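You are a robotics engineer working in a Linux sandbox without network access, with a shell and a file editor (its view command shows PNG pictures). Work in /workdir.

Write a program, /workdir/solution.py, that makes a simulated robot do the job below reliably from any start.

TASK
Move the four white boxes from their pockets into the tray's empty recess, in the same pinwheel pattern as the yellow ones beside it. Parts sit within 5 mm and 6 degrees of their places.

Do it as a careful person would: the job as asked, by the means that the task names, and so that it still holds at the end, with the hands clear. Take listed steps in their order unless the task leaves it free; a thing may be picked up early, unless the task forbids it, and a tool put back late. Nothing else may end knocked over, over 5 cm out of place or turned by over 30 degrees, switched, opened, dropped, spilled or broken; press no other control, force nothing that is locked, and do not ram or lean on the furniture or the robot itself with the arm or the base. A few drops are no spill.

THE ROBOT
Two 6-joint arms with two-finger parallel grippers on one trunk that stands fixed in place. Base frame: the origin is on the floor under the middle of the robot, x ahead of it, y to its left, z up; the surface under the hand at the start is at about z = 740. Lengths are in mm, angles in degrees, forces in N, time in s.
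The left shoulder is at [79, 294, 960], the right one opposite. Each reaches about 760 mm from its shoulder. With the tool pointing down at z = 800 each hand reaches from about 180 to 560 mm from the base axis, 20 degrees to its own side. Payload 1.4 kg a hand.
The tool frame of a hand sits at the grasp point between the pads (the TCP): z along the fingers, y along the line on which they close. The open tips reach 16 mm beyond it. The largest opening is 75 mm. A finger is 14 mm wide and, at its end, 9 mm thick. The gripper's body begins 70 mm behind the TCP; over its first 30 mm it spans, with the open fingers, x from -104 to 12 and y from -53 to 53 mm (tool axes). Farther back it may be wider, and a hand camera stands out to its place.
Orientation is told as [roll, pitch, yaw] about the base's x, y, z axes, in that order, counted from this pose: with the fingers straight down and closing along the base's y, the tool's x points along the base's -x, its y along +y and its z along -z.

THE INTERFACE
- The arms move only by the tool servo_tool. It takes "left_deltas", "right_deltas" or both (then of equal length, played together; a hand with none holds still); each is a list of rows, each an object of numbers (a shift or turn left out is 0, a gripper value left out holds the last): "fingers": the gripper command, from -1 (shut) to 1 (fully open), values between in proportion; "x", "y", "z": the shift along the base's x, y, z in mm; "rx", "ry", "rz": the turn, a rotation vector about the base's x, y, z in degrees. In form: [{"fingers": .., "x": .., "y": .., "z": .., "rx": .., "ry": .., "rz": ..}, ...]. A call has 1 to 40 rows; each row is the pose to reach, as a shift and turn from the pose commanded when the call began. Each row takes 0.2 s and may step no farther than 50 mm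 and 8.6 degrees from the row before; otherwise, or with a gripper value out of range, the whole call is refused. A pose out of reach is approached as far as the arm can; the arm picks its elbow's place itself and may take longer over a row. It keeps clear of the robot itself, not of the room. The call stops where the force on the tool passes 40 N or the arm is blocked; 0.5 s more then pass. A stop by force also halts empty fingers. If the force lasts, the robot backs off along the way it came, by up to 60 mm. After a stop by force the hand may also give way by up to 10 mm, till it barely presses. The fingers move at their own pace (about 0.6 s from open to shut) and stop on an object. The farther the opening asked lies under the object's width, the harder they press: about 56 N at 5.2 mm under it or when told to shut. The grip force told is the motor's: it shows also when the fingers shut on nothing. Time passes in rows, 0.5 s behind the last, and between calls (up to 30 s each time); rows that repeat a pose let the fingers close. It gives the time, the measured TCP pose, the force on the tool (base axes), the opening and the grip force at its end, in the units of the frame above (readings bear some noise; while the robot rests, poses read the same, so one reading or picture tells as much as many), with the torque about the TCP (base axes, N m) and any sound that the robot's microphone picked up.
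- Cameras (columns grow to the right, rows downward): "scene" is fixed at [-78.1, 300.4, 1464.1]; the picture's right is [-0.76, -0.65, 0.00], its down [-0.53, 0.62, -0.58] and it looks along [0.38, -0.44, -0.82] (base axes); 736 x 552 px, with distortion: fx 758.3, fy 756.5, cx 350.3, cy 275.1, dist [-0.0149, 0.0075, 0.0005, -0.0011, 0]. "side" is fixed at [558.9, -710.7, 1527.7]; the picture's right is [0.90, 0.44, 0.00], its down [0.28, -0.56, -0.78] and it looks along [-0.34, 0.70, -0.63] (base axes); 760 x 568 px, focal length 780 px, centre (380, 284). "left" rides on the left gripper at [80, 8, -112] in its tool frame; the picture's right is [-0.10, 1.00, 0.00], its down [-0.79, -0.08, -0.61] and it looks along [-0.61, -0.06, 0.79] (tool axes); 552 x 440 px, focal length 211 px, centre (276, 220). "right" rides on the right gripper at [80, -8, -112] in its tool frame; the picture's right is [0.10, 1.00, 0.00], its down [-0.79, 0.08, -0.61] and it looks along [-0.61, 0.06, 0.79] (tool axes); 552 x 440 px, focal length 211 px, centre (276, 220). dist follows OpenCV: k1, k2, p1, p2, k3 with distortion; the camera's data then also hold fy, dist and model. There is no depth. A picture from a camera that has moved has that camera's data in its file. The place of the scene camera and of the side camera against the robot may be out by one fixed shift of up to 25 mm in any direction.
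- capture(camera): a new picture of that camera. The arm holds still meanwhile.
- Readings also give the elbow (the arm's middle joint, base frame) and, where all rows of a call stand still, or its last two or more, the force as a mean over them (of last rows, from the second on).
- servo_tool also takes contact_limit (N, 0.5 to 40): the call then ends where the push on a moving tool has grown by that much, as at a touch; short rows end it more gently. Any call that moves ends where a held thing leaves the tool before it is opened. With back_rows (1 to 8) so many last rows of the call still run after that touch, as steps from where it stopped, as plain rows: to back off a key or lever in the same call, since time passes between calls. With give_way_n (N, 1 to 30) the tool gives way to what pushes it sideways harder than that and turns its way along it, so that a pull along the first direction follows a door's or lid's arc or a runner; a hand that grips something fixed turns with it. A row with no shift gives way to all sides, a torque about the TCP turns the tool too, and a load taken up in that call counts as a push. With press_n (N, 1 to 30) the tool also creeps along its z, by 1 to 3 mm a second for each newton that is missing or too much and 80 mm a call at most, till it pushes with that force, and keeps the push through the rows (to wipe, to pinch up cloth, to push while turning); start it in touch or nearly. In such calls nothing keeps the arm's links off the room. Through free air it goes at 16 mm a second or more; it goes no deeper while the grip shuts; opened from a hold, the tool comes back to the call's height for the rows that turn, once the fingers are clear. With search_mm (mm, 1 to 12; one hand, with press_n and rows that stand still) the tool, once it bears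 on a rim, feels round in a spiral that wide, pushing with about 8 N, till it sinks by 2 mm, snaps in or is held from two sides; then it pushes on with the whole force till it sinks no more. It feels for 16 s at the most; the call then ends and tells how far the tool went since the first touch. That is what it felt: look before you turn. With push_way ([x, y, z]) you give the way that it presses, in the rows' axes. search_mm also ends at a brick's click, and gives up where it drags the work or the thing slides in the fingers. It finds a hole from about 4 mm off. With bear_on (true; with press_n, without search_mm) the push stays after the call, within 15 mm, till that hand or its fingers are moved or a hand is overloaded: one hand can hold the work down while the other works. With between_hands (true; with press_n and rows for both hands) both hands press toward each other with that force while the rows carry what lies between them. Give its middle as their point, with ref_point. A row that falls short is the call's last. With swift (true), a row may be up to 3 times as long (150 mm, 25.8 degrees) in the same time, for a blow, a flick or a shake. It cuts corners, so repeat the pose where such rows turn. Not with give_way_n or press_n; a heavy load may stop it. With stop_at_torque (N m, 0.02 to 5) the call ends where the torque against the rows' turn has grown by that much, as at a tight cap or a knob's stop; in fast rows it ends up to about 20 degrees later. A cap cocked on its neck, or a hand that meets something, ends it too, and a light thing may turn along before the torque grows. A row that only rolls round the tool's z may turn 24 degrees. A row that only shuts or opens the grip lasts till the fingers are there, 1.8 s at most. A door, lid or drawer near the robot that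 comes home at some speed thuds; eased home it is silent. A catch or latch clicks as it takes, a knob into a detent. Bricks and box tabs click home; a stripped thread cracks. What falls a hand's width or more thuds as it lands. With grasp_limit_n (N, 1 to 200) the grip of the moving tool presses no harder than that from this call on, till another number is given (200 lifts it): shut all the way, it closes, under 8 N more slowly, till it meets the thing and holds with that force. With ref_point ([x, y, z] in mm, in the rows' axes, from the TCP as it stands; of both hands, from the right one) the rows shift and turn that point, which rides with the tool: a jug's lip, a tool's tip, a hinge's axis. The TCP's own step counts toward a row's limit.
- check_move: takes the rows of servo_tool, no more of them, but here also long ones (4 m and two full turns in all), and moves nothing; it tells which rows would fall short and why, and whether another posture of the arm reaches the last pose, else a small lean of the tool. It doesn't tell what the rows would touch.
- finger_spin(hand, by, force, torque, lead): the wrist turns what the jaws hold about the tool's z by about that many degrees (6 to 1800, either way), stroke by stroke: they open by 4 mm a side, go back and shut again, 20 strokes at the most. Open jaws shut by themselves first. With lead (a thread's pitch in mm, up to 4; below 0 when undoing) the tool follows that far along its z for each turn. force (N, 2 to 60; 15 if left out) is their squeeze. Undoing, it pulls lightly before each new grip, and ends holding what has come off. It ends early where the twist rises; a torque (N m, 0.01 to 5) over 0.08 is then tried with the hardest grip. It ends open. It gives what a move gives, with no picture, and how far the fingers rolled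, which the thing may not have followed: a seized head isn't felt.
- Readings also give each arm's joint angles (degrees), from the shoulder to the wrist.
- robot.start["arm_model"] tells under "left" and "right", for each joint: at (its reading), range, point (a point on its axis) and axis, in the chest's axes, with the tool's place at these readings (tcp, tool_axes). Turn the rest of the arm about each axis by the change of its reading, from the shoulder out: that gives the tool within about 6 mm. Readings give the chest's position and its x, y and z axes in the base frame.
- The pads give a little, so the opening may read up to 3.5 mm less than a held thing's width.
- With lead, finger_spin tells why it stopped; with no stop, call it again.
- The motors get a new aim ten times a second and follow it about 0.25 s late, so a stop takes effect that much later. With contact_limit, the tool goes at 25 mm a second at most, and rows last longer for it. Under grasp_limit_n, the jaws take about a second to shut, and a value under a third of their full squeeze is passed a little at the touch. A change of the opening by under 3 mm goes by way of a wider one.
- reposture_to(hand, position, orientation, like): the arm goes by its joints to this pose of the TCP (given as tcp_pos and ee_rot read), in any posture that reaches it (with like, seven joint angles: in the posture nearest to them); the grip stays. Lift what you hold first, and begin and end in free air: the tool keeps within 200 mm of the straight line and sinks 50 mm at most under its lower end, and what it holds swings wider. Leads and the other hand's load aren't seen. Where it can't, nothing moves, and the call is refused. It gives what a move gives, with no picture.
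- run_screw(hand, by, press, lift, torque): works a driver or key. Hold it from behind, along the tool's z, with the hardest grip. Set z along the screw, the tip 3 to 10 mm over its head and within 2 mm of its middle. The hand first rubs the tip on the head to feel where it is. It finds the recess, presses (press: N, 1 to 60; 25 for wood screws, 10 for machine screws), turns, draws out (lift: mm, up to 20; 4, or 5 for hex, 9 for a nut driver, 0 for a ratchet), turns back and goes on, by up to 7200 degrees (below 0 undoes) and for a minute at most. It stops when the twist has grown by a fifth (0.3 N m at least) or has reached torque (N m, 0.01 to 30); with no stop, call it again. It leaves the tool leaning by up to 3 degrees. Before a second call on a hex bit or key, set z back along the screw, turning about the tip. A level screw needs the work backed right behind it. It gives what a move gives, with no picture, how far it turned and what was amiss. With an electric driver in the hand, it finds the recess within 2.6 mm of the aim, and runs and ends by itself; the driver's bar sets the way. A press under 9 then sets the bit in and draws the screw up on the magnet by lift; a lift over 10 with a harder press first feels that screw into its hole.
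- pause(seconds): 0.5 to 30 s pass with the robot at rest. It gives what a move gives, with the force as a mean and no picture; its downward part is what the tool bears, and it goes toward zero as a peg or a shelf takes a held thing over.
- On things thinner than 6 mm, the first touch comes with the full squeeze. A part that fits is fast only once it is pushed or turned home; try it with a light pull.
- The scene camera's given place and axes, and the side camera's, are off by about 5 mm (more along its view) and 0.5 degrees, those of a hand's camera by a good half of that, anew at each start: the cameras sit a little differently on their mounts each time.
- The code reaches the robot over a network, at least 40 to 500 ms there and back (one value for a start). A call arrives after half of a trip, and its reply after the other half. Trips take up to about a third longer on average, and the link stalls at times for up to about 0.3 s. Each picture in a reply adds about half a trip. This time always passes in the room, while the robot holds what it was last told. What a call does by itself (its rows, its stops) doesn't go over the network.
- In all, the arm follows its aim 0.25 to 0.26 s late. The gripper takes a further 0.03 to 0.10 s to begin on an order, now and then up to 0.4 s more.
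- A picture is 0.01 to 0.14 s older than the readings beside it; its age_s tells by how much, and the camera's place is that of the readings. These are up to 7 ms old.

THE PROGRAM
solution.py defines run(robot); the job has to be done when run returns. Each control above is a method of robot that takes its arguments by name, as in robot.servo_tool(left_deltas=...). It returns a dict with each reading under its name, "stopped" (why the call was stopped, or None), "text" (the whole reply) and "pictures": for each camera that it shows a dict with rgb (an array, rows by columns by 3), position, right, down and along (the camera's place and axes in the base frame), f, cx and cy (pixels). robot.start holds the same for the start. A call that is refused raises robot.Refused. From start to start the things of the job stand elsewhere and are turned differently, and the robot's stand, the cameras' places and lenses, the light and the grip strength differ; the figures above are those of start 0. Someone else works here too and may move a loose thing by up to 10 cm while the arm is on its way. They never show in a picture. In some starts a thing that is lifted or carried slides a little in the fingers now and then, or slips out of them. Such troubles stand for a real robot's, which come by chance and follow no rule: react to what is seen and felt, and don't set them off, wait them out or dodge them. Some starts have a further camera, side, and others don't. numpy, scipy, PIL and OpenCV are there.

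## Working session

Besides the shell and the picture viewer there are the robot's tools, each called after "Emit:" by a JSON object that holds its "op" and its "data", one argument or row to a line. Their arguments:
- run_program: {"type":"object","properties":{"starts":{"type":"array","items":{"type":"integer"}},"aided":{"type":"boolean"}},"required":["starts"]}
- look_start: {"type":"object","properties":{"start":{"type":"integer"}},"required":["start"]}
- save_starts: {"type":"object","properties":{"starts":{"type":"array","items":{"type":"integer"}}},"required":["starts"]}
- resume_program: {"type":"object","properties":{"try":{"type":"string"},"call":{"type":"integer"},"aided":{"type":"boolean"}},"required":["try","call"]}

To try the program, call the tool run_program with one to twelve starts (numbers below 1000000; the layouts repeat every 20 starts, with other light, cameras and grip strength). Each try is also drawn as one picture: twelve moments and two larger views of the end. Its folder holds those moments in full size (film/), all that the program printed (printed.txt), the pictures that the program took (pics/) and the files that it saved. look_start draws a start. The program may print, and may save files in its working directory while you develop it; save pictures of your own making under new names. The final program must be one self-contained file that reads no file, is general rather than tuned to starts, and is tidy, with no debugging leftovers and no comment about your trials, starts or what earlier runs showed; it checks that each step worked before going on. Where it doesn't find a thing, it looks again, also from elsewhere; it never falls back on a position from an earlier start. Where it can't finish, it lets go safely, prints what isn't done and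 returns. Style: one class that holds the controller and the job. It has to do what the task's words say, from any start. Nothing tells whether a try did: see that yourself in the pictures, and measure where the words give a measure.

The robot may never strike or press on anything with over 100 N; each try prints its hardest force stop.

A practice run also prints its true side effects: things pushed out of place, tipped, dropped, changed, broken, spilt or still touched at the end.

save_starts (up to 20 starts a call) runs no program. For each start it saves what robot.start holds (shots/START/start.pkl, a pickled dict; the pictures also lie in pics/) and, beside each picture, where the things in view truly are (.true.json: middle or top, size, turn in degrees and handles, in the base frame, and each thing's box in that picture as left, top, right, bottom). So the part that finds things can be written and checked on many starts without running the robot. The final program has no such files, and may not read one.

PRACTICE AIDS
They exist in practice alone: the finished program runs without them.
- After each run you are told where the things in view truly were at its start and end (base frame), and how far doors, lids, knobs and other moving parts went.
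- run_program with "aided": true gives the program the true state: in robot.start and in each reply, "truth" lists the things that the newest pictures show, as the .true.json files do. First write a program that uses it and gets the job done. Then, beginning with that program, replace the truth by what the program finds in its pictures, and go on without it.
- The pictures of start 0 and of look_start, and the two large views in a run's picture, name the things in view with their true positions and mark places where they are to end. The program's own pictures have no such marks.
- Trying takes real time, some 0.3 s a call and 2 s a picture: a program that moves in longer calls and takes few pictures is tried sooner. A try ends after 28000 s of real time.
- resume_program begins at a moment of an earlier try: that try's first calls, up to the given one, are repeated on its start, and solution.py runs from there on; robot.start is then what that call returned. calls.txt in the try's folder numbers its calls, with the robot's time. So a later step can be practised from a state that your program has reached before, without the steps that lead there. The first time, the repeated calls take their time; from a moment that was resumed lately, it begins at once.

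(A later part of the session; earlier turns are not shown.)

```bash
cd /workdir/dev; cat p4_look.py p5_job.py p6_tail.py dbg.py
```

```text
    # ---- Looking

    def prepare(self, picture, hand):
        view, arm, opening = self.develop(picture), self.arms[hand], self.state[f"{hand}_opening"]
        if opening > 70 and len(arm.mount_fits) < 7:
            self.calibrate(view, arm, opening)
        view.mount, view.tool_read = arm.mount, view.read @ inverse(arm.read_mount)
        self.mask_gripper(view, opening)
        return view

    def look(self):
        """Takes a picture with the working hand, and learns from it where that hand really is."""
        arm = self.arms[self.hand]
        view = self.prepare(self.robot.capture(camera=self.hand)["pictures"][self.hand], self.hand)
        expected = inverse(moved(view.tool_read, arm.error) @ view.mount) @ self.tray
        distance, angle = np.linalg.norm(gap(view.tool_read, arm.looked_from).reshape(2, 3), axis=1)
        doubt = min(15, 2 + 0.04 * distance + 0.04 * angle), min(4, 0.5 + 0.008 * distance + 0.03 * angle)
        fit = self.fit_tray(view, expected, doubt)
        if doubt[0] > 4 or fit.share < 0.68:
            fit = self.fit_tray(view, expected, np.maximum(doubt, (4, 1)), SCATTER)
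        view.tray = fit.pose
        if fit.share < 0.5 or fit.count < 20:
            found = self.find_tray(view)
            view.tray = expected if found is None else found
            if np.linalg.norm(gap(inverse(view.mount @ view.tray), inverse(view.mount @ expected))[:3]) > 25:
                self.settle_tray(view, arm)
                self.boxes = [box for box in self.boxes if box is self.held or self.ground(box.pose[:3, 3])]
        arm.error = gap(self.tray @ inverse(view.mount @ view.tray), view.tool_read)
        arm.looked_from = view.tool_read
        return view

    def settle_tray(self, view, arm):
        """Takes the tray's place in the base frame from a picture in which it was found."""
        tray = moved(view.tool_read, arm.error) @ view.mount @ view.tray
        self.tray = shift(*tray[:2, 3], TABLE_Z) @ turn(z=heading(tray))

    def locate_tray(self):
        """Finds the tray in the hands' first pictures, else in new ones from other places."""
        for place in (None, (300, 130), (360, 260), (330, 20)):
            for hand, side in zip(HANDS, (1, -1)):
                if place is None:
                    picture = self.state["pictures"][hand]
                else:
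                    self.engage(hand)
                    self.travel(inverse(self.tray) @ shift(place[0], place[1] * side, 950) @ DOWNWARD)
                    picture = self.robot.capture(camera=hand)["pictures"][hand]
                view = self.prepare(picture, hand)
                view.tray = self.find_tray(view)
                if view.tray is not None:
                    self.settle_tray(view, self.arms[hand])
                    return
        raise Setback("the tray is nowhere to be seen")

    def learn_pattern(self, view):
        """Reads from the seams between the yellow boxes which way their pinwheel turns."""
        top = FLOOR + 2 * BOX_HALF[2]
        strength = {}
        for side in (1, -1):
            seams = []
            for angle in range(0, 360, 90):
                ends = carried(shift(*PATTERN, top) @ turn(z=angle), [[14.3, 17 * side, 0], [14.3, 41 * side, 0]])
                seams.append(edge(*ends, turn(z=angle)[:3, 0], GROOVE, 2))
            found = self.profiles(view, view.tray, np.vstack(seams), 1.5)
            strength[side] = 0.0 if found is None else found.response.max(1).clip(0).sum()
        side = max(strength, key=strength.get)
        if strength[side] > 1.0 + 2 * strength[-side]:
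            place = shift(*SLOT_OFFSET * [-1, side], FLOOR + BOX_HALF[2])
            self.slots = [SimpleNamespace(pose=shift(*RECESS) @ turn(z=angle * side) @ place,
                                          inward=np.array([1, -side]))
                          for angle in (90, 0, 270, 180)]

    def occupant(self, slot):
        """The box that sits flat in the recess at this slot, if there is one."""
        for box in self.boxes:
            offset = inverse(slot.pose) @ box.pose
            top = carried(box.pose, corners(box.half))[:, 2].max() - FLOOR
            if (box is not self.held and np.linalg.norm(offset[:2, 3]) < 7 and abs(offset[1, 0]) < 0.1
                    and top < 2 * BOX_HALF[2] + 3.2):
                return box
        return None

    def forget(self, box):
        self.boxes = [other for other in self.boxes if other is not box]
        self.lost_at = box.pose[:2, 3]
        if box is self.held:
            self.held = None

    def at_rest(self, box):
        """The box's pose made level on its ground, unless it plainly leans or lies on something."""
        place = box.pose[:3, 3]
        level = shift(*place[:2], self.ground(place) + box.half[2]) @ turn(z=heading(box.pose))
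        return level if tilt(box.pose) < 4 and abs(level[2, 3] - place[2]) < 3 else box.pose

    def refit(self, view, box):
        """Brings a resting box's pose up to date; tells whether the picture shows it there."""
        prior = self.at_rest(box)
        trials = [self.fit_box(view, box, prior, [4, 4, 1.2, 2, 2, 5], windows)
                  for windows in ((3, 2, 1.5), (7, 4, 2.5, 1.5))]
        fit = max(trials, key=lambda trial: trial.count)
        if fit.share < 0.55 or fit.count < 22:
            return False
        box.pose = fit.pose
        return True

    def is_box(self, view, box, fit):
        looks = self.lid_looks(view, box, fit.pose)
        return (looks is not None and fit.share > 0.68 and fit.count > 40 and looks.rough < 0.13
                and looks.light > 90 and np.abs(looks.contrast).mean() > 0.2)

    def spot_boxes(self, view):
        """Adds the white boxes that the picture shows and that are not known yet."""
        pockets = [shift(*pocket, FLOOR + BOX_HALF[2]) for pocket in POCKETS]
        for guesses in (lambda: pockets, lambda: self.lid_candidates(view, BOX_HALF, 10)):
            for guess in guesses() if len(self.boxes) < 4 else []:
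                box = SimpleNamespace(pose=guess, half=BOX_HALF)
                fit = self.fit_box(view, box, guess, [3, 3, 1, 1, 1, 4], (3, 2, 1.5))
                apart = self.clearance([fit.pose], np.linspace(-1, 1, 5)[:, None] * [22, 0, 0], self.solids())[0] > 8
                if apart and len(self.boxes) < 4 and self.is_box(view, box, fit):
                    box.pose = fit.pose
                    self.boxes.append(box)

    def outlook(self, x, y, height=170):
        """Brings a hand over this place, high enough to see a good part of the table."""
        poses = [shift(x - back, y, height) @ turn(y=-lean) @ DOWNWARD
                 for back, lean in ((0, 0), (0, 10), (30, 10), (30, 20), (70, 20), (110, 20))]
        nearer = HANDS[int(carried(self.tray, [x, y, 0])[1] < 0)]
        for hand in (self.hand or nearer, nearer):
            for pose, spare in zip(poses, self.reach(hand, poses)):
                if spare > 0:
                    self.engage(hand)
                    self.travel(pose)
                    self.set_fingers(75)
                    return True
        return False

    def survey(self):
        """Looks around until the pattern is known and all four boxes are accounted for."""
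        for x, y in OUTLOOKS if self.lost_at is None else [self.lost_at, *OUTLOOKS]:
            if self.slots and len(self.boxes) == 4:
                break
            if self.outlook(x, y):
                view = self.look()
                self.spot_boxes(view)
                if not self.slots:
                    self.learn_pattern(view)
        self.lost_at = None

    # ---- Planning

    def grips(self):
        """Ways to hold a box: the tool's pose in the box's frame. The second half mirrors the first."""
        outline = np.vstack([np.linspace(start, end, 40) for start, end in (
            ([7, 0, -20], [7, 0, FINGER_END]), ([-8, 0, FINGER_END], FINGER_BACK[1]), FINGER_BACK[1:3])])
        result = []
        for angle, lean in product(range(0, 360, 90), range(0, 45, 5)):
            leaning = turn(y=-lean) @ DOWNWARD
            x, _, z = carried(leaning, outline).T
            touching = x[z < z.min() + GRIP_DEPTH]
            seat = shift(-(touching.min() + touching.max()) / 2, 0, BOX_HALF[2] - GRIP_DEPTH - z.min()) @ leaning
            lengthwise = angle % 180 > 0
            for offset in (0,) if lengthwise else (0, -8, 8, -14.3, 14.3):
                result.append(SimpleNamespace(
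                    pose=turn(z=angle) @ shift(x=offset) @ seat, width=56.0 if lengthwise else 28.0,
                    cost=0.06 * abs(lean - 15) + 0.04 * abs(offset)))
        return result

    def grip_costs(self, hand, grips, box_pose, solids):
        """What each grip costs at a box in this pose, by the room around the hand and the reach."""
        poses = np.array([box_pose @ grip.pose for grip in grips])
        widths = np.array([grip.width for grip in grips])
        room, spare = np.zeros(len(grips)), np.zeros(len(grips))
        solids = solids + [(shift(z=TRAY_TOP / 2 - 2), np.r_[TRAY_HALF, TRAY_TOP / 2])]
        for width in set(widths):
            room[widths == width] = self.clearance(poses[widths == width],
                                                   self.hand_points(hand, width + GRIP_PLAY), solids)
        free = room > 1.5
        if free.any():
            spare[free] = self.reach(hand, np.vstack([poses[free], shift(z=40) @ poses[free]])).reshape(2, -1).min(0)
        cost = 0.3 * np.maximum(0, 6 - room) ** 2 + 0.004 * np.maximum(0, 25 - spare) ** 2
        return np.where(spare > 0, cost, np.inf)

    def plan(self):
        """The next move: a hand, a box, a slot and a grip, such that the later ones stay easy."""
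        grips = self.grips()
        slots = [slot for slot in self.slots if self.occupant(slot) is None]
        placed = [box for box in map(self.occupant, self.slots) if box]
        boxes = [box for box in self.boxes if all(box is not other for other in placed)]
        fixed = self.solids()[:1 + len(HANDLE_BARS)] + [(box.pose, box.half) for box in placed]
        choices = {}
        for hand in HANDS:
            base = np.array([grip.cost for grip in grips]) + (0 if hand == self.hand else 0.5)
            put = [self.grip_costs(hand, grips, slot.pose, fixed + [(s.pose, BOX_HALF) for s in slots[:k]])
                   for k, slot in enumerate(slots)]
            for b, box in enumerate(boxes):
                take = self.grip_costs(hand, grips, self.at_rest(box), self.solids(without=box))
                for k, flip in product(range(len(slots)), (0, 180)):
                    costs = base + np.roll(take, flip * len(grips) // 360) + put[k]
                    choices.setdefault((k, b), []).extend(
                        SimpleNamespace(cost=costs[g], hand=hand, box=box, slot=slots[k], flip=flip, grip=grips[g])
                        for g in np.nonzero(np.isfinite(costs))[0])
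        least = {key: min([option.cost for option in options], default=100.0) for key, options in choices.items()}
        orders = sorted(permutations(range(len(boxes))), key=lambda order: sum(least[k, b] for k, b in enumerate(order)))
        for order in orders:
            for option in sorted(choices[0, order[0]], key=lambda option: option.cost):
                return option
        raise Setback("no way to take a box to the next slot")

    # ---- Picking

    def aim(self, box, grip, height, tolerance, tries):
        """Brings the open hand to this height over its grip, by what the camera sees of the box."""
        for attempt in range(tries + 1):
            if not self.refit(self.look(), box):
                self.forget(box)
                raise Setback("the box is not where it was")
            goal = shift(*box.pose[:3, 3] - self.at_rest(box)[:3, 3] + [0, 0, height]) @ self.at_rest(box) @ grip
            miss = gap(goal, self.tool())
            within = np.abs(miss) < tolerance
            if within.all() or attempt == tries:
                return miss
            self.move(shift(z=-miss[2] * within[2]) @ goal)

    def pick(self, option):
        box, grip = option.box, option.grip
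        box.pose = box.pose @ turn(z=option.flip)
        self.engage(option.hand)
        self.travel(shift(z=38) @ self.at_rest(box) @ grip.pose)
        self.set_fingers(grip.width + GRIP_PLAY)
        self.aim(box, grip.pose, GRIP_DEPTH + 8, [2.5, 2.5, 6, 2, 2, 2], 4)
        miss = self.aim(box, grip.pose, 0, [1.8] * 6, 5)
        if np.abs(miss).max() > 3.5:
            raise Setback("the fingers did not get down beside the box")
        self.set_fingers(0)
        if abs(self.opening() - grip.width + 1) > 3.5:
            self.set_fingers(grip.width + GRIP_PLAY)
            raise Setback("the fingers did not close on the box")
        self.refit(self.look(), box)
        box.width = grip.width
        box.anchor = self.squared(inverse(self.tool()) @ box.pose)
        self.held, self.grip = box, box.anchor
        self.nudge(z=20)

    @staticmethod
    def squared(grip):
        """A box's pose in the tool frame, set square and midway between the pads."""
        axis = grip[:3, np.abs(grip[1, :3]).argmax()]
        result = moved(grip, np.r_[0, 0, 0, np.degrees(np.cross(axis * np.sign(axis[1]), [0, 1, 0]))])
        result[1, 3] = 0
        return result

    # ---- Placing

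    def watch_held(self):
        """Looks, and gives the held box's pose in the tray frame, also where it has slid."""
        view = self.look()
        box, tool = self.held, self.tool()
        prior, pivot = tool @ box.anchor, shift(*box.anchor[:3, 3])
        pivot = inverse(box.anchor) @ pivot
        fit = self.fit_box(view, box, prior, [1, 0.4, 1, 0.3, 1.2, 0.3], (3, 2, 1.5), pivot)
        if fit.share < 0.8 or np.linalg.norm(gap(fit.pose, prior)) > 2:
            starts = [prior @ pivot @ shift(x, 0, z) @ turn(y=angle) @ inverse(pivot)
                      for x, z, angle in product((-5, 0, 5), (0, 5, 10), (-12, 0, 12))]
            trials = [self.fit_box(view, box, start, [4, 0.4, 4, 0.3, 8, 0.3], (5, 3, 2, 1.5), pivot)
                      for start in starts]
            slid = max(trials, key=lambda trial: trial.count)
            if slid.count > fit.count + 6 and slid.share > 0.75:
                fit, box.anchor = slid, self.squared(inverse(tool) @ slid.pose)
        box.pose, self.grip = fit.pose, inverse(tool) @ fit.pose
        return box.pose

    def put(self, goal):
        """Moves the held box to a pose in the tray frame."""
        self.move(goal @ inverse(self.grip))

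    def free_travel(self, slot):
        """How far the box may lie inward of its place, along and across, before it meets a neighbour."""
        result = np.full(2, np.inf)
        for box in filter(None, map(self.occupant, self.slots)):
            points = carried(inverse(slot.pose) @ box.pose, corners(box.half))[:, :2] * slot.inward
            apart = points.min(0) - BOX_HALF[:2]
            if apart.min() < -10:
                result[apart.argmax()] = min(result[apart.argmax()], apart.max())
        return result

    def rim_margin(self, pose):
        """How far the box's foot stays inside the recess's rim."""
        foot = carried(pose, corners(BOX_HALF)[::2])
        return (RECESS_HALF - np.abs(foot[:, :2] - RECESS)).min()

    def place(self, slot):
        """Lowers the box just outside its neighbours, slides it up to them and sets it down."""
        def at(inward, height):
            return slot.pose @ shift(*inward * slot.inward, height)

        def measured():
            offset = inverse(slot.pose) @ self.watch_held()
            return offset[:2, 3] * slot.inward, offset[2, 3], np.abs(rotation_vector(offset)).max()

        free = self.free_travel(slot)
        outside = np.where(np.isfinite(free), free - 5, 2.5)
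        self.travel(at(outside, 40) @ inverse(self.grip))
        inward, height, twist = measured()
        for attempt in range(5):
            inside = np.full(2, 2.5 + 0.7 * attempt)
            if height > 18:
                for _ in range(6):
                    if np.abs(inward - outside).max() < 2 and twist < 1.5 and height < 34:
                        break
                    self.put(at(outside, np.clip(height - 3, 27, 30)))
                    inward, height, twist = measured()
                self.strain[:] = 0
                for _ in range(2):
                    if height > 15:
                        self.put(at(outside, 11))
                        inward, height, twist = measured()
            for _ in range(6):
                if height > 18 or (self.rim_margin(self.held.pose) > 1.7 + 0.5 * attempt and twist < 1.5):
                    break
                self.put(at(inside, np.clip(height, 7, 12)))
                inward, height, twist = measured()
            for _ in range(3):
                if height > 18 or height < 1.5 or self.strain[2] < -16:
                    break
                self.put(at(np.maximum(inward, inside - 0.5), -1.5))
                inward, height, twist = measured()
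            if height < 2.5:
                return self.release()
            self.nudge(z=6 - self.strain[2])
            inward, height, twist = measured()
        raise Setback("the box does not go into its place")

    def release(self):
        """Takes the strain out of the arm, lets go and rises clear of the boxes."""
        slack = np.clip(self.strain, [-2, -2, -8], [2, 2, 8])
        if np.abs(self.strain - slack).max() > 1:
            self.nudge(*slack - self.strain)
        box, self.held = self.held, None
        self.set_fingers(box.width + GRIP_PLAY)
        self.nudge(z=32)
        if not self.refit(self.look(), box):
            self.forget(box)

    # ---- The job

    def run(self):
        self.locate_tray()
        self.engage(HANDS[int(carried(self.tray, [*RECESS, 0])[1] < -30)])
        for _ in range(10):
            try:
                self.survey()
                if all(self.occupant(slot) for slot in self.slots):
                    break
                option = self.plan()
                self.pick(option)
                self.place(option.slot)
            except Setback as setback:
                print(setback)
                if self.held is not None:
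                    break
        self.park()
def run(robot):
    PinwheelPacker(robot).run()
import pickle, time, traceback
class Rec:
    def __init__(s,r,log): s._r=r; s._log=log; s.start=r.start; s.Refused=r.Refused; log.append(('start',{},dict(r.start)))
    def __getattr__(s,n):
        f=getattr(s._r,n)
        def g(**kw):
            r=f(**kw); s._log.append((n,kw,dict(r))); return r
        return g
class Dbg(PinwheelPacker):
    def __init__(s,robot):
        s.log=[]; s.out=open('trace.txt','w'); s.ind=0; super().__init__(Rec(robot,s.log))
    def p(s,*a):
        with np.printoptions(precision=1,suppress=True,linewidth=200,floatmode='fixed'): print(f'{len(s.log)-1:3d}',' '.join(' '.join(str(x).split()) for x in a),file=s.out,flush=True)
    def ps(s,T): return np.r_[T[:3,3],rotation_vector(turn(z=-heading(T))@T)[:2],heading(T)]
    def servo(s,rows,**o):
        try: super().servo(rows,**o)
        finally:
            r=s.log[-1][2]; h=s.hand
            if h+'_opening' in r: s.p('mv',h[0],len(rows),np.array([rows[-1].get(k,0) for k in ('x','y','z','rx','ry','rz')]),'->',s.ps(s.tool()@DOWNWARD),'F',np.array(r[h+'_contact_force']),'op',r[h+'_opening'],r['stopped'] or '','t',r['clock'])
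    def fit_tray(s,*a):
        r=super().fit_tray(*a); s.ft=r; return r
    def look(s):
        v=super().look(); a=s.arms[s.hand]; s.log[-1][2]['dbg']=dict(tray=v.tray,mount=a.mount,hand=s.hand,opening=s.opening(),boxes=[(b.pose.copy(),b.half,b is s.held) for b in s.boxes],base=s.tray,anchor=s.held and s.held.anchor)
        s.p('look',f'{s.ft.share:.2f}',s.ft.count,'tool',s.ps(s.tool()@DOWNWARD),'err',a.error); s.fits=[]; return v
    def fit_box(s,view,box,*a,**k):
        r=super().fit_box(view,box,*a,**k); s.fits.append(r); return r
    def tell(s,box,tag):
        r=([f for f in s.fits if f.pose is box.pose] or s.fits[-1:])[0]
        s.log[-1][2].setdefault('fits',[]).append(((box.pose.copy(),r.share,r.count),box.half,box is s.held))
        tr=s.log[-1][2].get('truth'); e=''
        if tr:
            t0=[t for t in s.robot.start['truth'] if t['name']=='pallet tray'][0]['centre']; W=[(np.array(t['centre'])-[t0[0],t0[1],740],t) for t in tr if t['name']=='pallet box']
            if W: w,t=min(W,key=lambda w:np.linalg.norm(w[0]-box.pose[:3,3])); e=f"true {w.astype(int)} {t['yaw']} {t['tilt']}"
        s.p('  '+tag,s.ps(box.pose),f'{r.share:.2f}',r.count,e)
    def refit(s,view,box):
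        r=super().refit(view,box); s.tell(box,'box' if r else 'NOBOX'); return r
    def watch_held(s):
        a=s.held.anchor; r=super().watch_held(); s.tell(s.held,'held')
        if a is not s.held.anchor: s.p('SLID',gap(s.held.anchor,a))
        return r
    def spot_boxes(s,view):
        n=len(s.boxes); super().spot_boxes(view)
        for b in s.boxes[n:]: s.tell(b,'new')
def _wrap(name):
    def f(s,*a,**k):
        s.p(name.upper()); t=time.process_time()
        try: r=getattr(PinwheelPacker,name)(s,*a,**k)
        except Setback as e: s.p('SETBACK',e); raise
        if name=='plan' and r: s.p('plan',r.hand,'box',s.ps(r.box.pose),'slot',s.ps(r.slot.pose),'grip',s.ps(r.grip.pose@DOWNWARD),r.grip.width,round(r.cost,1),f'{time.process_time()-t:.1f}s')
        return r
    setattr(Dbg,name,f)
for n in ('survey','plan','pick','place','release','inspect','set_aside','give_up','recover'):
    if hasattr(PinwheelPacker,n): _wrap(n)
def run(robot):
    d=Dbg(robot)
    try: d.run()
    except Exception: traceback.print_exc(); d.p(traceback.format_exc())
    finally: pickle.dump(d.log,open('log.pkl','wb'))
```

```bash
cd /workdir; ls . runs shots | head -80; cd dev; cat ov.py t5.py base.py; grep -v "^ *[0-9]* mv" ../runs/005_start0/trace.txt | head -150
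```

```text
.:
__pycache__
dev
pics
runs
shots
solution.py
start0
summ.py

runs:
002_start0
003_start0
003_start9
004_start0
005_start0
005_start3
005_start6
005_start9
006_start9
007_start9

shots:
0
1
10
11
12
13
14
15
16
17
18
19
2
3
4
5
6
7
8
9
"""overlay: python3 ov.py run call call ... -> /tmp/ov.png"""
import pickle,sys
from core import *
np.set_printoptions(precision=2,suppress=True,linewidth=220)
def load(run):
    log=pickle.load(open(f'/workdir/runs/{run}/log.pkl','rb'))
    P=PinwheelPacker(SimpleNamespace(start=log[0][2])); return P,log
def view_of(P,log,i):
    r=log[i][2]; d=r['dbg']; h=d['hand']; P.hand=h; P.arms[h].mount=d['mount']; P.tray=d['base']
    v=P.develop(r['pictures'][h]); v.tray=d["tray"]; v.mount=d["mount"]; P.mask_gripper(v,d['opening']); return v
def wire(P,v,im,pose,half,col,k):
    c=corners(half); u=P.pixels(v,carried(pose,c))
    for a in range(8):
        for b in (1,2,4):
            if not a&b: cv2.line(im,*[tuple((((u[j]+.5)*k-.5)*16).astype(int).tolist()) for j in (a,a|b)],col,1,cv2.LINE_AA,4)
def truth(log,i):
    t0=[t for t in log[0][2]['truth'] if t['name']=='pallet tray'][0]['centre']
    return [(np.array(t['centre'])-[t0[0],t0[1],740],t) for t in log[i][2].get('truth',[]) if t['name']=='pallet box']
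if __name__=='__main__':
    P,log=load(sys.argv[1]); ims=[]; args=sys.argv[2:]; k=3; raw='raw' in args; full='full' in args
    for i in [int(a) for a in args if a.isdigit()]:
        v=view_of(P,log,i); r=log[i][2]
        if full: k=1 if len(args)>5 else 2
        im=cv2.resize(r['pictures'][P.hand]['rgb'][...,::-1],None,fx=k,fy=k,interpolation=cv2.INTER_CUBIC)
        if not raw:
            for (pose,sh,n),half,held in r.get('fits',[])[-(12 if full else 3):]: wire(P,v,im,v.tray@pose,half,(0,0,255),k)
            for u in P.pixels(v,carried(v.tray,P.tray_edges(inverse(v.tray)[:3,3])[:,:3])):
                if abs(u).max()<2000: cv2.circle(im,tuple((((u+.5)*k-.5)*16).astype(int).tolist()),14,(255,0,0),-1,cv2.LINE_AA,4)
        if not full: im=im[130*k:290*k,170*k:380*k]
        im=im.copy(); cv2.putText(im,str(i),(5,20),0,.7,(0,255,255),2); ims.append(im)
    if len(ims)%2 and len(ims)>1: ims.append(ims[0]*0)
    cv2.imwrite('/tmp/ov.png',ims[0] if len(ims)==1 else np.vstack([np.hstack(ims[j:j+2]) for j in range(0,len(ims),2)]))
import pickle,glob,json,time,sys
from core import *
np.set_printoptions(precision=1,suppress=True,linewidth=200)
def ps(T): return np.r_[T[:3,3],rotation_vector(turn(z=-heading(T))@T)[:2],heading(T)]
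def setup(s):
    st=pickle.load(open(f'/workdir/shots/{s}/start.pkl','rb'))
    th=[t for f in glob.glob(f'/workdir/shots/{s}/pics/*.true.json') for t in json.load(open(f))['things']]
    tr=np.array([t for t in th if t['name']=='pallet tray'][0]['centre']); tr[2]=740
    W=np.unique([np.r_[np.array(t['centre'])-tr,t['yaw']+90] for t in th if t['name']=='pallet box' and not(t['centre'][0]>tr[0] and t['centre'][1]>tr[1])],axis=0)
    P=PinwheelPacker(SimpleNamespace(start=st)); P.tray=shift(*tr)
    P.boxes=[SimpleNamespace(pose=shift(*w[:3])@turn(z=w[3]),half=BOX_HALF,key=object()) for w in W]
    side=1; place=shift(*SLOT_OFFSET*[-1,side],18)
    P.slots=[SimpleNamespace(pose=shift(*RECESS)@turn(z=a*side)@place,inward=np.array([1,-side])) for a in (90,0,270,180)]
    P.hand=HANDS[int(tr[1]-64<-30)]
    return P,tr
if __name__=='__main__':
  for s in map(int,sys.argv[1:]):
    P,tr=setup(s); print('==',s,tr)
    for k in range(4):
        t=time.time()
        try: o=P.plan()
        except Setback as e: print(e); break
        g=ps(o.grip.pose@DOWNWARD); a=ps(o.box.pose@turn(z=o.flip)@o.grip.pose@DOWNWARD); b=ps(o.slot.pose@o.grip.pose@DOWNWARD)
        print(f'  {o.hand:5s} box {o.box.pose[:2,3]} w{o.grip.width:.0f} lean {-g[4]:.0f} yaw {a[5]:.0f}->{b[5]:.0f} cost {o.cost:.1f} {time.time()-t:.1f}s')
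        o.box.pose=o.slot.pose; P.hand=o.hand
import numpy as np, pickle, time
from scipy.spatial.transform import Rotation as Rot
DOWN=np.diag([-1.,1,-1])
def R_of(rpy): return Rot.from_euler('xyz',rpy,degrees=True).as_matrix()@DOWN
class B:
    def __init__(s,robot):
        s.r=robot; s.st=dict(robot.start); s.log=[('start',dict(robot.start))]
    def upd(s,r,tag):
        s.st.update(r); s.log.append((tag,dict(r))); return r
    def pose(s,h): return np.array(s.st[h+'_tcp_pos'],float),R_of(s.st[h+'_ee_rot'])
    def rel(s,h,d,rv=(0,0,0),fingers=None,step=25,hold=1,**kw):
        d=np.array(d,float); rv=np.array(rv,float)
        n=int(max(1,np.ceil(np.linalg.norm(d)/step),np.ceil(np.linalg.norm(rv)/7)))
        rows=[]
        for i in list(range(1,n+1))+[n]*hold:
            t=i/n; row=dict(zip(['x','y','z','rx','ry','rz'],map(float,np.r_[d,rv]*t)))
            if fingers is not None: row['fingers']=fingers
            rows.append(row)
        r=s.r.servo_tool(**{h+'_deltas':rows},**kw); s.upd(r,'move')
        print('rel',h,d.round(1),rv.round(1),'->',r[h+'_tcp_pos'],r[h+'_ee_rot'],'F',r[h+'_contact_force'],'op',r[h+'_opening'],r[h+'_grip_force'],r['stopped'],'t',r['clock'],list(r.get('pictures',{})))
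        return r
    def goto(s,h,p,rpy,**kw):
        p0,R0=s.pose(h)
        return s.rel(h,np.array(p)-p0,Rot.from_matrix(R_of(rpy)@R0.T).as_rotvec(degrees=True),**kw)
    def cap(s,c,tag=''):
        r=s.r.capture(camera=c); s.upd(r,'cap '+c+' '+tag); return r
    def save(s): pickle.dump(s.log,open('log.pkl','wb'))
  1 SURVEY
  3 look 0.67 272 tool [-101.6 -32.0 172.9 0.1 0.3 0.0] err [-3.2 7.1 0.4 0.2 0.4 0.0]
  3 new [-73.8 -52.2 18.0 -0.0 -0.3 0.2] 0.97 71 true [-72 -52 18] -90.0 0
  3 new [-73.6 0.1 18.1 -0.1 -0.4 0.4] 1.00 73 true [-72 0 18] -90.0 0
  3 new [-73.7 52.5 18.2 0.1 -0.4 0.2] 0.87 76 true [-72 52 18] -90.0 0
  3 new [ -81.8 -198.9 11.1 0.1 0.7 154.9] 0.95 88 true [ -80 -198 11] -116.0 0
  3 PLAN
  3 plan left box [-73.8 -52.2 18.0 -0.0 -0.3 0.2] slot [ 26.2 -78.5 18.0 0.0 0.0 90.0] grip [ 0.0 4.2 15.3 0.0 -15.0 -90.0] 56.0 0.0 3.5s
  3 PICK
  6 look 0.77 143 tool [-74.1 -48.7 68.6 -1.1 -14.5 -89.7] err [-2.1 6.4 -1.5 0.5 1.3 -0.2]
  6 box [-73.0 -53.0 17.7 -0.3 0.1 0.1] 0.84 67 true [-72 -52 18] -90.0 0
  8 look 0.82 138 tool [-73.3 -50.3 54.4 -0.1 -15.6 -90.0] err [-2.0 6.4 -1.6 0.4 1.3 -0.1]
  8 box [-73.2 -53.0 17.7 -0.6 0.2 -0.3] 0.75 60 true [-72 -52 18] -90.0 0
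  9 look 0.83 139 tool [-73.2 -50.3 54.5 -0.1 -15.6 -90.0] err [-2.0 6.4 -1.5 0.4 1.3 -0.1]
  9 box [-73.2 -53.2 17.6 -0.7 0.1 -0.1] 0.74 59 true [-72 -52 18] -90.0 0
 11 look 0.84 112 tool [-72.3 -48.9 33.1 -0.1 -15.2 -89.9] err [-1.2 6.8 -1.8 0.4 1.2 -0.1]
 11 box [-73.0 -51.9 17.9 -0.6 -0.0 -0.0] 0.89 71 true [-72 -52 18] -90.0 0
 13 look 0.80 105 tool [-72.3 -49.1 32.3 0.0 -15.1 -89.8] err [-1.3 6.8 -1.7 0.5 1.2 0.0]
 13 box [-73.5 -52.4 18.0 0.6 0.2 -0.6] 0.87 40 true [-72 -52 19] -90.0 0
 14 PLACE
 16 look 0.77 147 tool [ 22.7 -83.6 79.0 1.0 -15.1 -1.3] err [-3.1 2.1 -0.4 -0.8 1.2 -0.6]
 16 held [ 29.9 -83.5 62.2 -1.2 -1.0 88.9] 0.99 72 true [ 27 -84 63] -1.0 2
 16 SLID [-3.0 0.0 3.4 -0.0 -1.8 -0.0]
 18 look 0.73 134 tool [ 25.8 -77.1 65.7 0.5 -14.4 0.1] err [-2.5 2.0 -0.6 -0.6 1.3 -0.5]
 18 held [ 32.7 -77.0 49.2 -0.3 -0.5 90.2] 0.94 68 true [ 30 -78 51] 0.0 1
 20 look 0.75 144 tool [ 21.1 -74.4 59.1 0.5 -13.7 0.0] err [-2.2 2.5 -1.0 -0.5 1.3 -0.4]
 20 held [ 27.6 -74.4 42.4 0.5 -0.5 90.2] 0.82 59 true [ 25 -75 44] 0.0 2
 22 look 0.76 150 tool [ 23.6 -76.1 49.0 -0.2 -14.5 0.3] err [-1.8 2.6 -0.9 -0.5 1.4 -0.4]
 22 held [ 30.4 -76.2 32.4 -0.1 0.1 90.2] 0.90 65 true [ 28 -77 34] 0.0 1
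 24 look 0.75 145 tool [ 22.4 -76.7 34.8 -0.4 -14.1 -0.0] err [-1.8 2.3 -0.9 -0.5 1.5 -0.4]
 24 held [ 29.6 -76.9 18.3 0.0 0.3 89.8] 0.93 43 true [ 26 -77 20] 0.0 1
 24 RELEASE
 27 look 0.79 163 tool [ 21.9 -75.2 58.1 -0.0 -14.0 -0.2] err [-2.2 2.3 -1.5 -0.5 1.4 -0.4]
 27 box [ 27.4 -77.3 18.5 -1.8 0.3 89.5] 0.95 76 true [ 27 -77 18] -1.0 0
 27 SURVEY
 27 PLAN
 27 plan left box [-73.6 0.1 18.1 -0.1 -0.4 0.4] slot [ 40.8 -35.5 18.0 0.0 0.0 0.0] grip [ 0.0 4.2 15.3 0.0 -15.0 -90.0] 56.0 0.0 2.7s
 27 PICK
 29 look 0.72 188 tool [-68.8 4.8 74.8 -1.0 -16.1 -88.6] err [-0.2 4.5 -1.1 0.3 1.6 -0.0]
 29 box [-72.7 -1.6 17.6 -0.0 -0.7 1.1] 0.82 66 true [-72 0 18] -90.0 0
 31 look 0.70 154 tool [-72.1 3.7 58.4 -0.2 -15.6 -88.8] err [ 0.7 5.9 -1.3 0.3 1.4 0.2]
 31 box [-72.9 -1.9 17.4 -0.4 0.0 0.7] 0.88 70 true [-72 0 18] -90.0 0
 32 look 0.70 154 tool [-72.1 3.7 58.4 -0.2 -15.6 -88.8] err [ 0.7 6.0 -1.3 0.3 1.4 0.2]
 32 box [-72.9 -1.8 17.5 -0.3 0.3 0.4] 0.90 72 true [-72 0 18] -90.0 0
 34 look 0.71 128 tool [-73.2 3.3 32.1 0.1 -15.4 -89.4] err [ 1.0 6.2 -1.5 0.1 1.5 0.3]
 34 box [-72.4 -0.9 18.0 -0.4 0.0 -0.9] 0.78 62 true [-72 0 18] -90.0 0
 36 look 0.64 114 tool [-71.8 3.4 31.9 0.7 -14.9 -89.6] err [ 1.3 6.0 -1.3 0.2 1.5 0.3]
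 36 box [-72.9 -1.1 18.1 0.6 0.4 -0.3] 0.93 41 true [-72 0 19] -90.0 0
 37 PLACE
 39 look 0.75 181 tool [ 40.8 -30.9 73.9 -0.6 -15.4 -90.8] err [-0.9 1.3 -0.4 0.2 1.9 -0.4]
 39 held [ 40.2 -39.2 54.4 -1.0 0.7 -0.9] 0.87 66 true [ 39 -36 57] -91.0 1
 39 SLID [-2.0 0.0 6.5 -0.0 -1.0 -0.0]
 41 look 0.75 176 tool [ 46.2 -25.2 70.1 0.3 -15.1 -90.4] err [-0.8 1.0 -0.3 0.1 1.9 -0.4]
 41 held [ 46.2 -33.2 50.8 -0.9 -0.3 -0.2] 0.85 64 true [ 45 -30 53] -90.0 0
 43 look 0.75 171 tool [ 43.5 -21.5 66.5 0.1 -14.4 -90.0] err [-0.5 1.5 -0.4 0.1 1.9 -0.3]
 43 held [ 43.4 -29.0 47.4 -0.5 -0.1 0.0] 0.89 67 true [ 43 -26 49] -90.0 1
 45 look 0.75 150 tool [ 44.9 -21.1 49.9 0.1 -13.7 -89.5] err [ 0.3 2.4 -0.5 0.2 1.9 -0.1]
 45 held [ 45.0 -28.7 30.5 0.6 -0.2 0.6] 0.91 68 true [ 44 -25 33] -89.0 2
 47 look 0.72 155 tool [ 41.3 -26.8 46.7 -0.3 -13.6 -89.9] err [ 0.3 3.3 -0.5 0.3 1.9 -0.1]
 47 held [ 41.1 -34.2 27.0 0.7 0.3 0.1] 0.89 67 true [ 40 -31 29] -90.0 2
 49 look 0.74 157 tool [ 43.4 -30.1 46.1 -0.1 -14.4 -90.0] err [ 0.5 3.4 -0.5 0.3 1.9 -0.1]
 49 held [ 43.2 -38.1 26.6 -0.2 0.1 0.0] 0.83 63 true [ 42 -35 29] -90.0 1
 51 look 0.74 155 tool [ 45.5 -31.7 38.4 0.2 -14.5 -90.1] err [ 0.2 3.1 -0.6 0.3 1.9 -0.1]
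 51 held [ 45.4 -39.8 18.9 -0.3 -0.2 -0.1] 0.85 35 true [ 45 -37 22] -90.0 1
 51 RELEASE
 54 look 0.75 173 tool [ 43.7 -31.3 63.7 -0.2 -14.4 -90.1] err [ 0.2 3.2 -1.0 0.2 1.9 -0.1]
 54 box [ 44.5 -37.0 17.9 -0.8 0.0 0.1] 1.00 68 true [ 44 -36 18] -90.0 0
 54 SURVEY
 54 PLAN
 54 plan left box [ -81.8 -198.9 11.1 0.1 0.7 154.9] slot [ 83.8 -50.0 18.0 0.0 0.0 -90.0] grip [ -0.0 -4.2 15.3 0.0 -15.0 90.0] 56.0 0.0 1.5s
 54 PICK
 56 look 0.85 35 tool [ -82.8 -193.2 69.1 0.7 -15.4 -115.2] err [-4.6 8.6 -3.9 1.3 1.8 -0.2]
 56 NOBOX [ -81.8 -198.9 11.1 0.1 0.7 154.9] 0.13 11 true [ -35 -205 11] -116.0 0
 56 SETBACK the box is not where it was
 56 SURVEY
 59 look 0.74 328 tool [ -84.7 -201.0 171.4 2.0 0.7 -1.0] err [-6.9 5.7 1.7 0.4 1.0 -0.3]
 59 new [ -36.3 -206.8 11.3 -0.2 0.4 155.3] 1.00 93 true [ -35 -205 11] -116.0 0
 59 PLAN
 59 plan left box [ -36.3 -206.8 11.3 -0.2 0.4 155.3] slot [ 83.8 -50.0 18.0 0.0 0.0 -90.0] grip [ -0.0 -4.2 15.3 0.0 -15.0 90.0] 56.0 0.0 1.9s
 59 PICK
 61 look 0.89 48 tool [ -32.6 -203.3 65.6 -2.0 -14.5 -114.5] err [-5.2 4.8 -0.2 1.9 1.2 -1.0]
 61 box [ -35.0 -207.5 12.0 0.1 0.2 154.1] 0.94 79 true [ -35 -205 11] -116.0 0
 63 look 0.76 39 tool [ -33.0 -201.2 45.2 -0.6 -14.7 -115.9] err [-3.7 5.8 0.2 2.0 0.8 -1.1]
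 63 box [ -34.6 -207.5 13.0 0.9 0.2 153.4] 0.85 69 true [ -35 -205 11] -116.0 0
 65 look 0.75 36 tool [ -32.5 -202.5 44.5 -0.0 -14.9 -116.4] err [-3.2 6.5 0.6 2.0 0.7 -1.1]
 65 box [ -35.0 -208.4 12.3 1.5 -0.4 152.3] 0.88 71 true [ -35 -205 11] -116.0 0
 66 look 0.77 37 tool [ -32.4 -202.5 44.7 0.1 -14.8 -116.4] err [-3.1 6.6 0.8 2.0 0.6 -1.0]
 66 box [ -34.9 -208.4 12.5 1.5 -0.4 152.2] 0.83 69 true [ -35 -205 11] -116.0 0
 68 look 0.80 36 tool [ -28.9 -205.5 36.0 1.5 -15.0 -117.5] err [-1.4 6.8 2.5 1.8 0.1 -0.7]
 68 box [ -34.2 -210.9 11.9 2.4 0.1 153.0] 0.77 62 true [ -35 -205 11] -116.0 0
 70 look 0.84 38 tool [ -32.0 -203.7 23.9 0.1 -14.9 -117.1] err [-0.3 7.5 2.8 1.8 -0.1 -0.5]
 70 box [ -33.9 -212.1 11.6 2.1 -0.2 152.7] 0.82 65 true [ -35 -205 11] -116.0 0
 72 look 0.88 37 tool [ -29.5 -211.9 30.5 1.2 -14.4 -117.7] err [ 1.0 6.1 5.1 2.1 -1.0 -0.4]
 72 NOBOX [ -33.9 -212.1 11.6 2.1 -0.2 152.7] 0.53 43 true [ -35 -205 11] -116.0 0
 72 SETBACK the box is not where it was
 72 SURVEY
 75 look 0.69 282 tool [ -69.1 -214.6 165.0 -0.6 -10.6 0.5] err [-3.9 5.3 1.0 0.4 1.7 0.1]
 75 new [ -34.3 -207.5 11.3 -0.3 0.4 154.1] 1.00 93 true [ -35 -205 11] -116.0 0
 75 PLAN
 75 plan left box [-73.7 52.5 18.2 0.1 -0.4 0.2] slot [ 83.8 -50.0 18.0 0.0 0.0 -90.0] grip [ -0.0 -4.2 15.3 0.0 -15.0 90.0] 56.0 0.0 1.7s
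 75 PICK
 77 look 0.72 238 tool [-68.3 55.4 68.7 -1.7 -16.3 -89.3] err [ 2.0 4.7 -0.4 0.0 1.7 -0.1]
 77 box [ -72.7 51.4 17.8 0.3 0.0 -179.3] 0.82 66 true [-72 52 18] -90.0 0
 79 look 0.68 177 tool [-72.9 57.3 54.8 -0.1 -15.6 -89.3] err [ 2.8 6.1 -0.7 -0.1 1.8 0.1]
 79 box [ -72.5 51.6 18.3 0.5 -0.7 -179.7] 0.91 73 true [-72 52 18] -90.0 0
 80 look 0.69 179 tool [-72.9 57.3 54.8 -0.2 -15.6 -89.3] err [ 2.8 6.1 -0.7 -0.2 1.8 0.1]
 80 box [ -72.5 51.5 18.3 0.5 -0.7 -179.7] 0.90 72 true [-72 52 18] -90.0 0
 82 look 0.67 134 tool [-72.1 56.5 34.8 0.0 -15.4 -89.3] err [ 2.8 6.0 -0.8 -0.3 1.8 0.2]
 82 box [ -72.2 52.2 18.6 1.3 0.3 -179.5] 0.93 74 true [-72 52 18] -90.0 0
 84 look 0.63 124 tool [-72.3 56.4 34.2 0.0 -15.2 -89.5] err [ 2.7 5.5 -0.9 -0.2 1.7 0.1]
 84 box [ -73.2 51.6 17.9 0.7 -0.1 -179.3] 0.94 44 true [-73 52 19] -90.0 0
 85 PLACE
 87 look 0.90 147 tool [ 82.0 -58.2 75.8 1.2 -13.1 -1.0] err [-1.7 -0.1 -0.8 -0.4 0.8 -0.2]
 87 held [ 86.9 -58.2 59.7 -1.6 1.2 -90.8] 0.86 63 true [ 87 -58 59] -1.0 3
 89 look 0.88 123 tool [ 84.8 -54.8 60.7 0.6 -14.2 -0.2] err [-2.5 -1.7 -1.2 -0.5 0.9 -0.5]
 89 held [ 90.4 -54.9 45.0 -0.2 0.6 -90.1] 0.86 63 true [ 90 -55 44] 0.0 1
 91 look 0.87 120 tool [ 86.0 -52.3 59.2 0.1 -14.5 0.2] err [-2.4 -1.9 -1.6 -0.4 0.9 -0.5]
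 91 held [ 91.9 -52.4 43.1 0.4 0.1 -89.8] 0.95 69 true [ 91 -52 43] 0.0 1
 93 look 0.87 118 tool [ 87.8 -52.9 53.2 -0.6 -14.8 0.5] err [-2.1 -1.8 -1.2 -0.5 0.9 -0.5]
 93 held [ 93.7 -53.2 37.4 0.6 -0.6 -89.7] 0.88 64 true [ 93 -53 37] 0.0 1
 95 look 0.79 102 tool [ 84.5 -51.0 42.2 0.1 -13.5 -0.0] err [-1.7 -0.8 -1.0 -0.6 1.1 -0.3]
 95 held [ 91.7 -51.0 24.7 -1.1 0.1 -90.0] 1.00 54 true [ 90 -51 26] 0.0 2
 95 SLID [-2.5 0.0 1.7 -0.0 0.2 0.0]
 97 look 0.83 115 tool [ 76.1 -49.2 38.8 -0.0 -14.5 -0.2] err [-0.9 0.9 -1.3 -0.6 1.1 -0.3]
 97 held [ 83.2 -49.3 21.1 -0.4 0.0 -90.3] 0.96 43 true [ 81 -49 22] 0.0 1
 99 look 0.78 109 tool [ 75.7 -51.4 40.1 0.4 -15.2 0.3] err [-1.1 0.8 -1.6 -0.6 1.1 -0.3]
 99 held [ 83.4 -51.4 23.1 0.4 0.4 -89.7] 0.96 43 true [ 82 -51 24] 1.0 0
101 look 0.78 108 tool [ 75.7 -52.6 42.9 -0.1 -15.5 0.2] err [-0.9 1.1 -1.5 -0.6 0.9 -0.3]
101 held [ 83.1 -52.8 25.9 0.7 -0.1 -89.9] 1.00 56 true [ 81 -53 27] 0.0 0
103 look 0.78 109 tool [ 75.4 -52.7 44.4 -0.1 -15.4 0.1] err [-1.1 1.1 -1.6 -0.5 0.8 -0.3]
103 held [ 83.0 -52.9 27.6 0.8 -0.1 -90.0] 0.96 55 true [ 81 -53 28] 0.0 0
105 look 0.75 105 tool [ 75.3 -53.3 46.3 -0.0 -15.2 -0.2] err [-0.8 0.5 -1.3 -0.4 0.7 -0.3]
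105 held [ 82.8 -53.5 29.2 0.6 0.0 -90.2] 0.98 55 true [ 81 -53 30] 0.0 0
107 look 0.80 107 tool [ 75.8 -54.3 38.0 -0.1 -14.6 -0.1] err [-0.7 0.5 -1.1 -0.4 0.8 -0.3]
107 held [ 83.3 -54.4 21.0 -0.3 -0.1 -90.1] 1.00 45 true [ 81 -54 22] 0.0 1
109 look 0.77 103 tool [ 75.9 -54.4 34.8 -0.4 -14.5 0.1] err [-0.5 1.1 -1.1 -0.5 1.2 -0.3]
109 held [ 83.5 -54.6 17.6 -0.3 -0.4 -90.0] 0.91 30 true [ 81 -54 19] 0.0 1
109 RELEASE
113 look 0.82 133 tool [ 73.4 -55.1 57.8 0.3 -12.8 0.0] err [-2.3 -0.9 -1.0 -0.3 0.9 -0.3]
113 box [ 82.8 -56.4 18.4 1.5 -0.1 -90.2] 0.95 59 true [ 82 -56 18] 0.0 0
113 SURVEY
113 PLAN
113 plan left box [ -34.3 -207.5 11.3 -0.3 0.4 154.1] slot [ 69.2 -93.0 18.0 0.0 0.0 180.0] grip [ 18.5 -0.0 15.3 0.0 -15.0 180.0] 28.0 3.3 0.8s
113 PICK
116 look 0.65 73 tool [ -51.8 -193.8 68.7 -0.5 -16.4 -25.8] err [-5.6 6.5 -5.8 0.2 0.2 -0.5]
116 box [ -36.6 -205.1 10.5 -0.2 1.2 154.1] 0.96 72 true [ -35 -205 11] -116.0 0
118 look 0.67 76 tool [ -52.8 -193.2 44.8 0.4 -14.6 -26.1] err [-4.0 7.3 -5.4 0.1 0.3 -0.4]
118 box [ -36.4 -205.1 10.6 -0.7 1.3 154.2] 0.96 72 true [ -35 -205 11] -116.0 0
120 look 0.65 74 tool [ -54.7 -197.1 45.3 0.1 -14.6 -26.0] err [-6.2 7.5 -4.6 0.4 0.4 -0.4]
120 box [ -38.1 -205.6 10.7 -0.4 1.7 154.2] 0.96 81 true [ -35 -205 11] -116.0 0
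```

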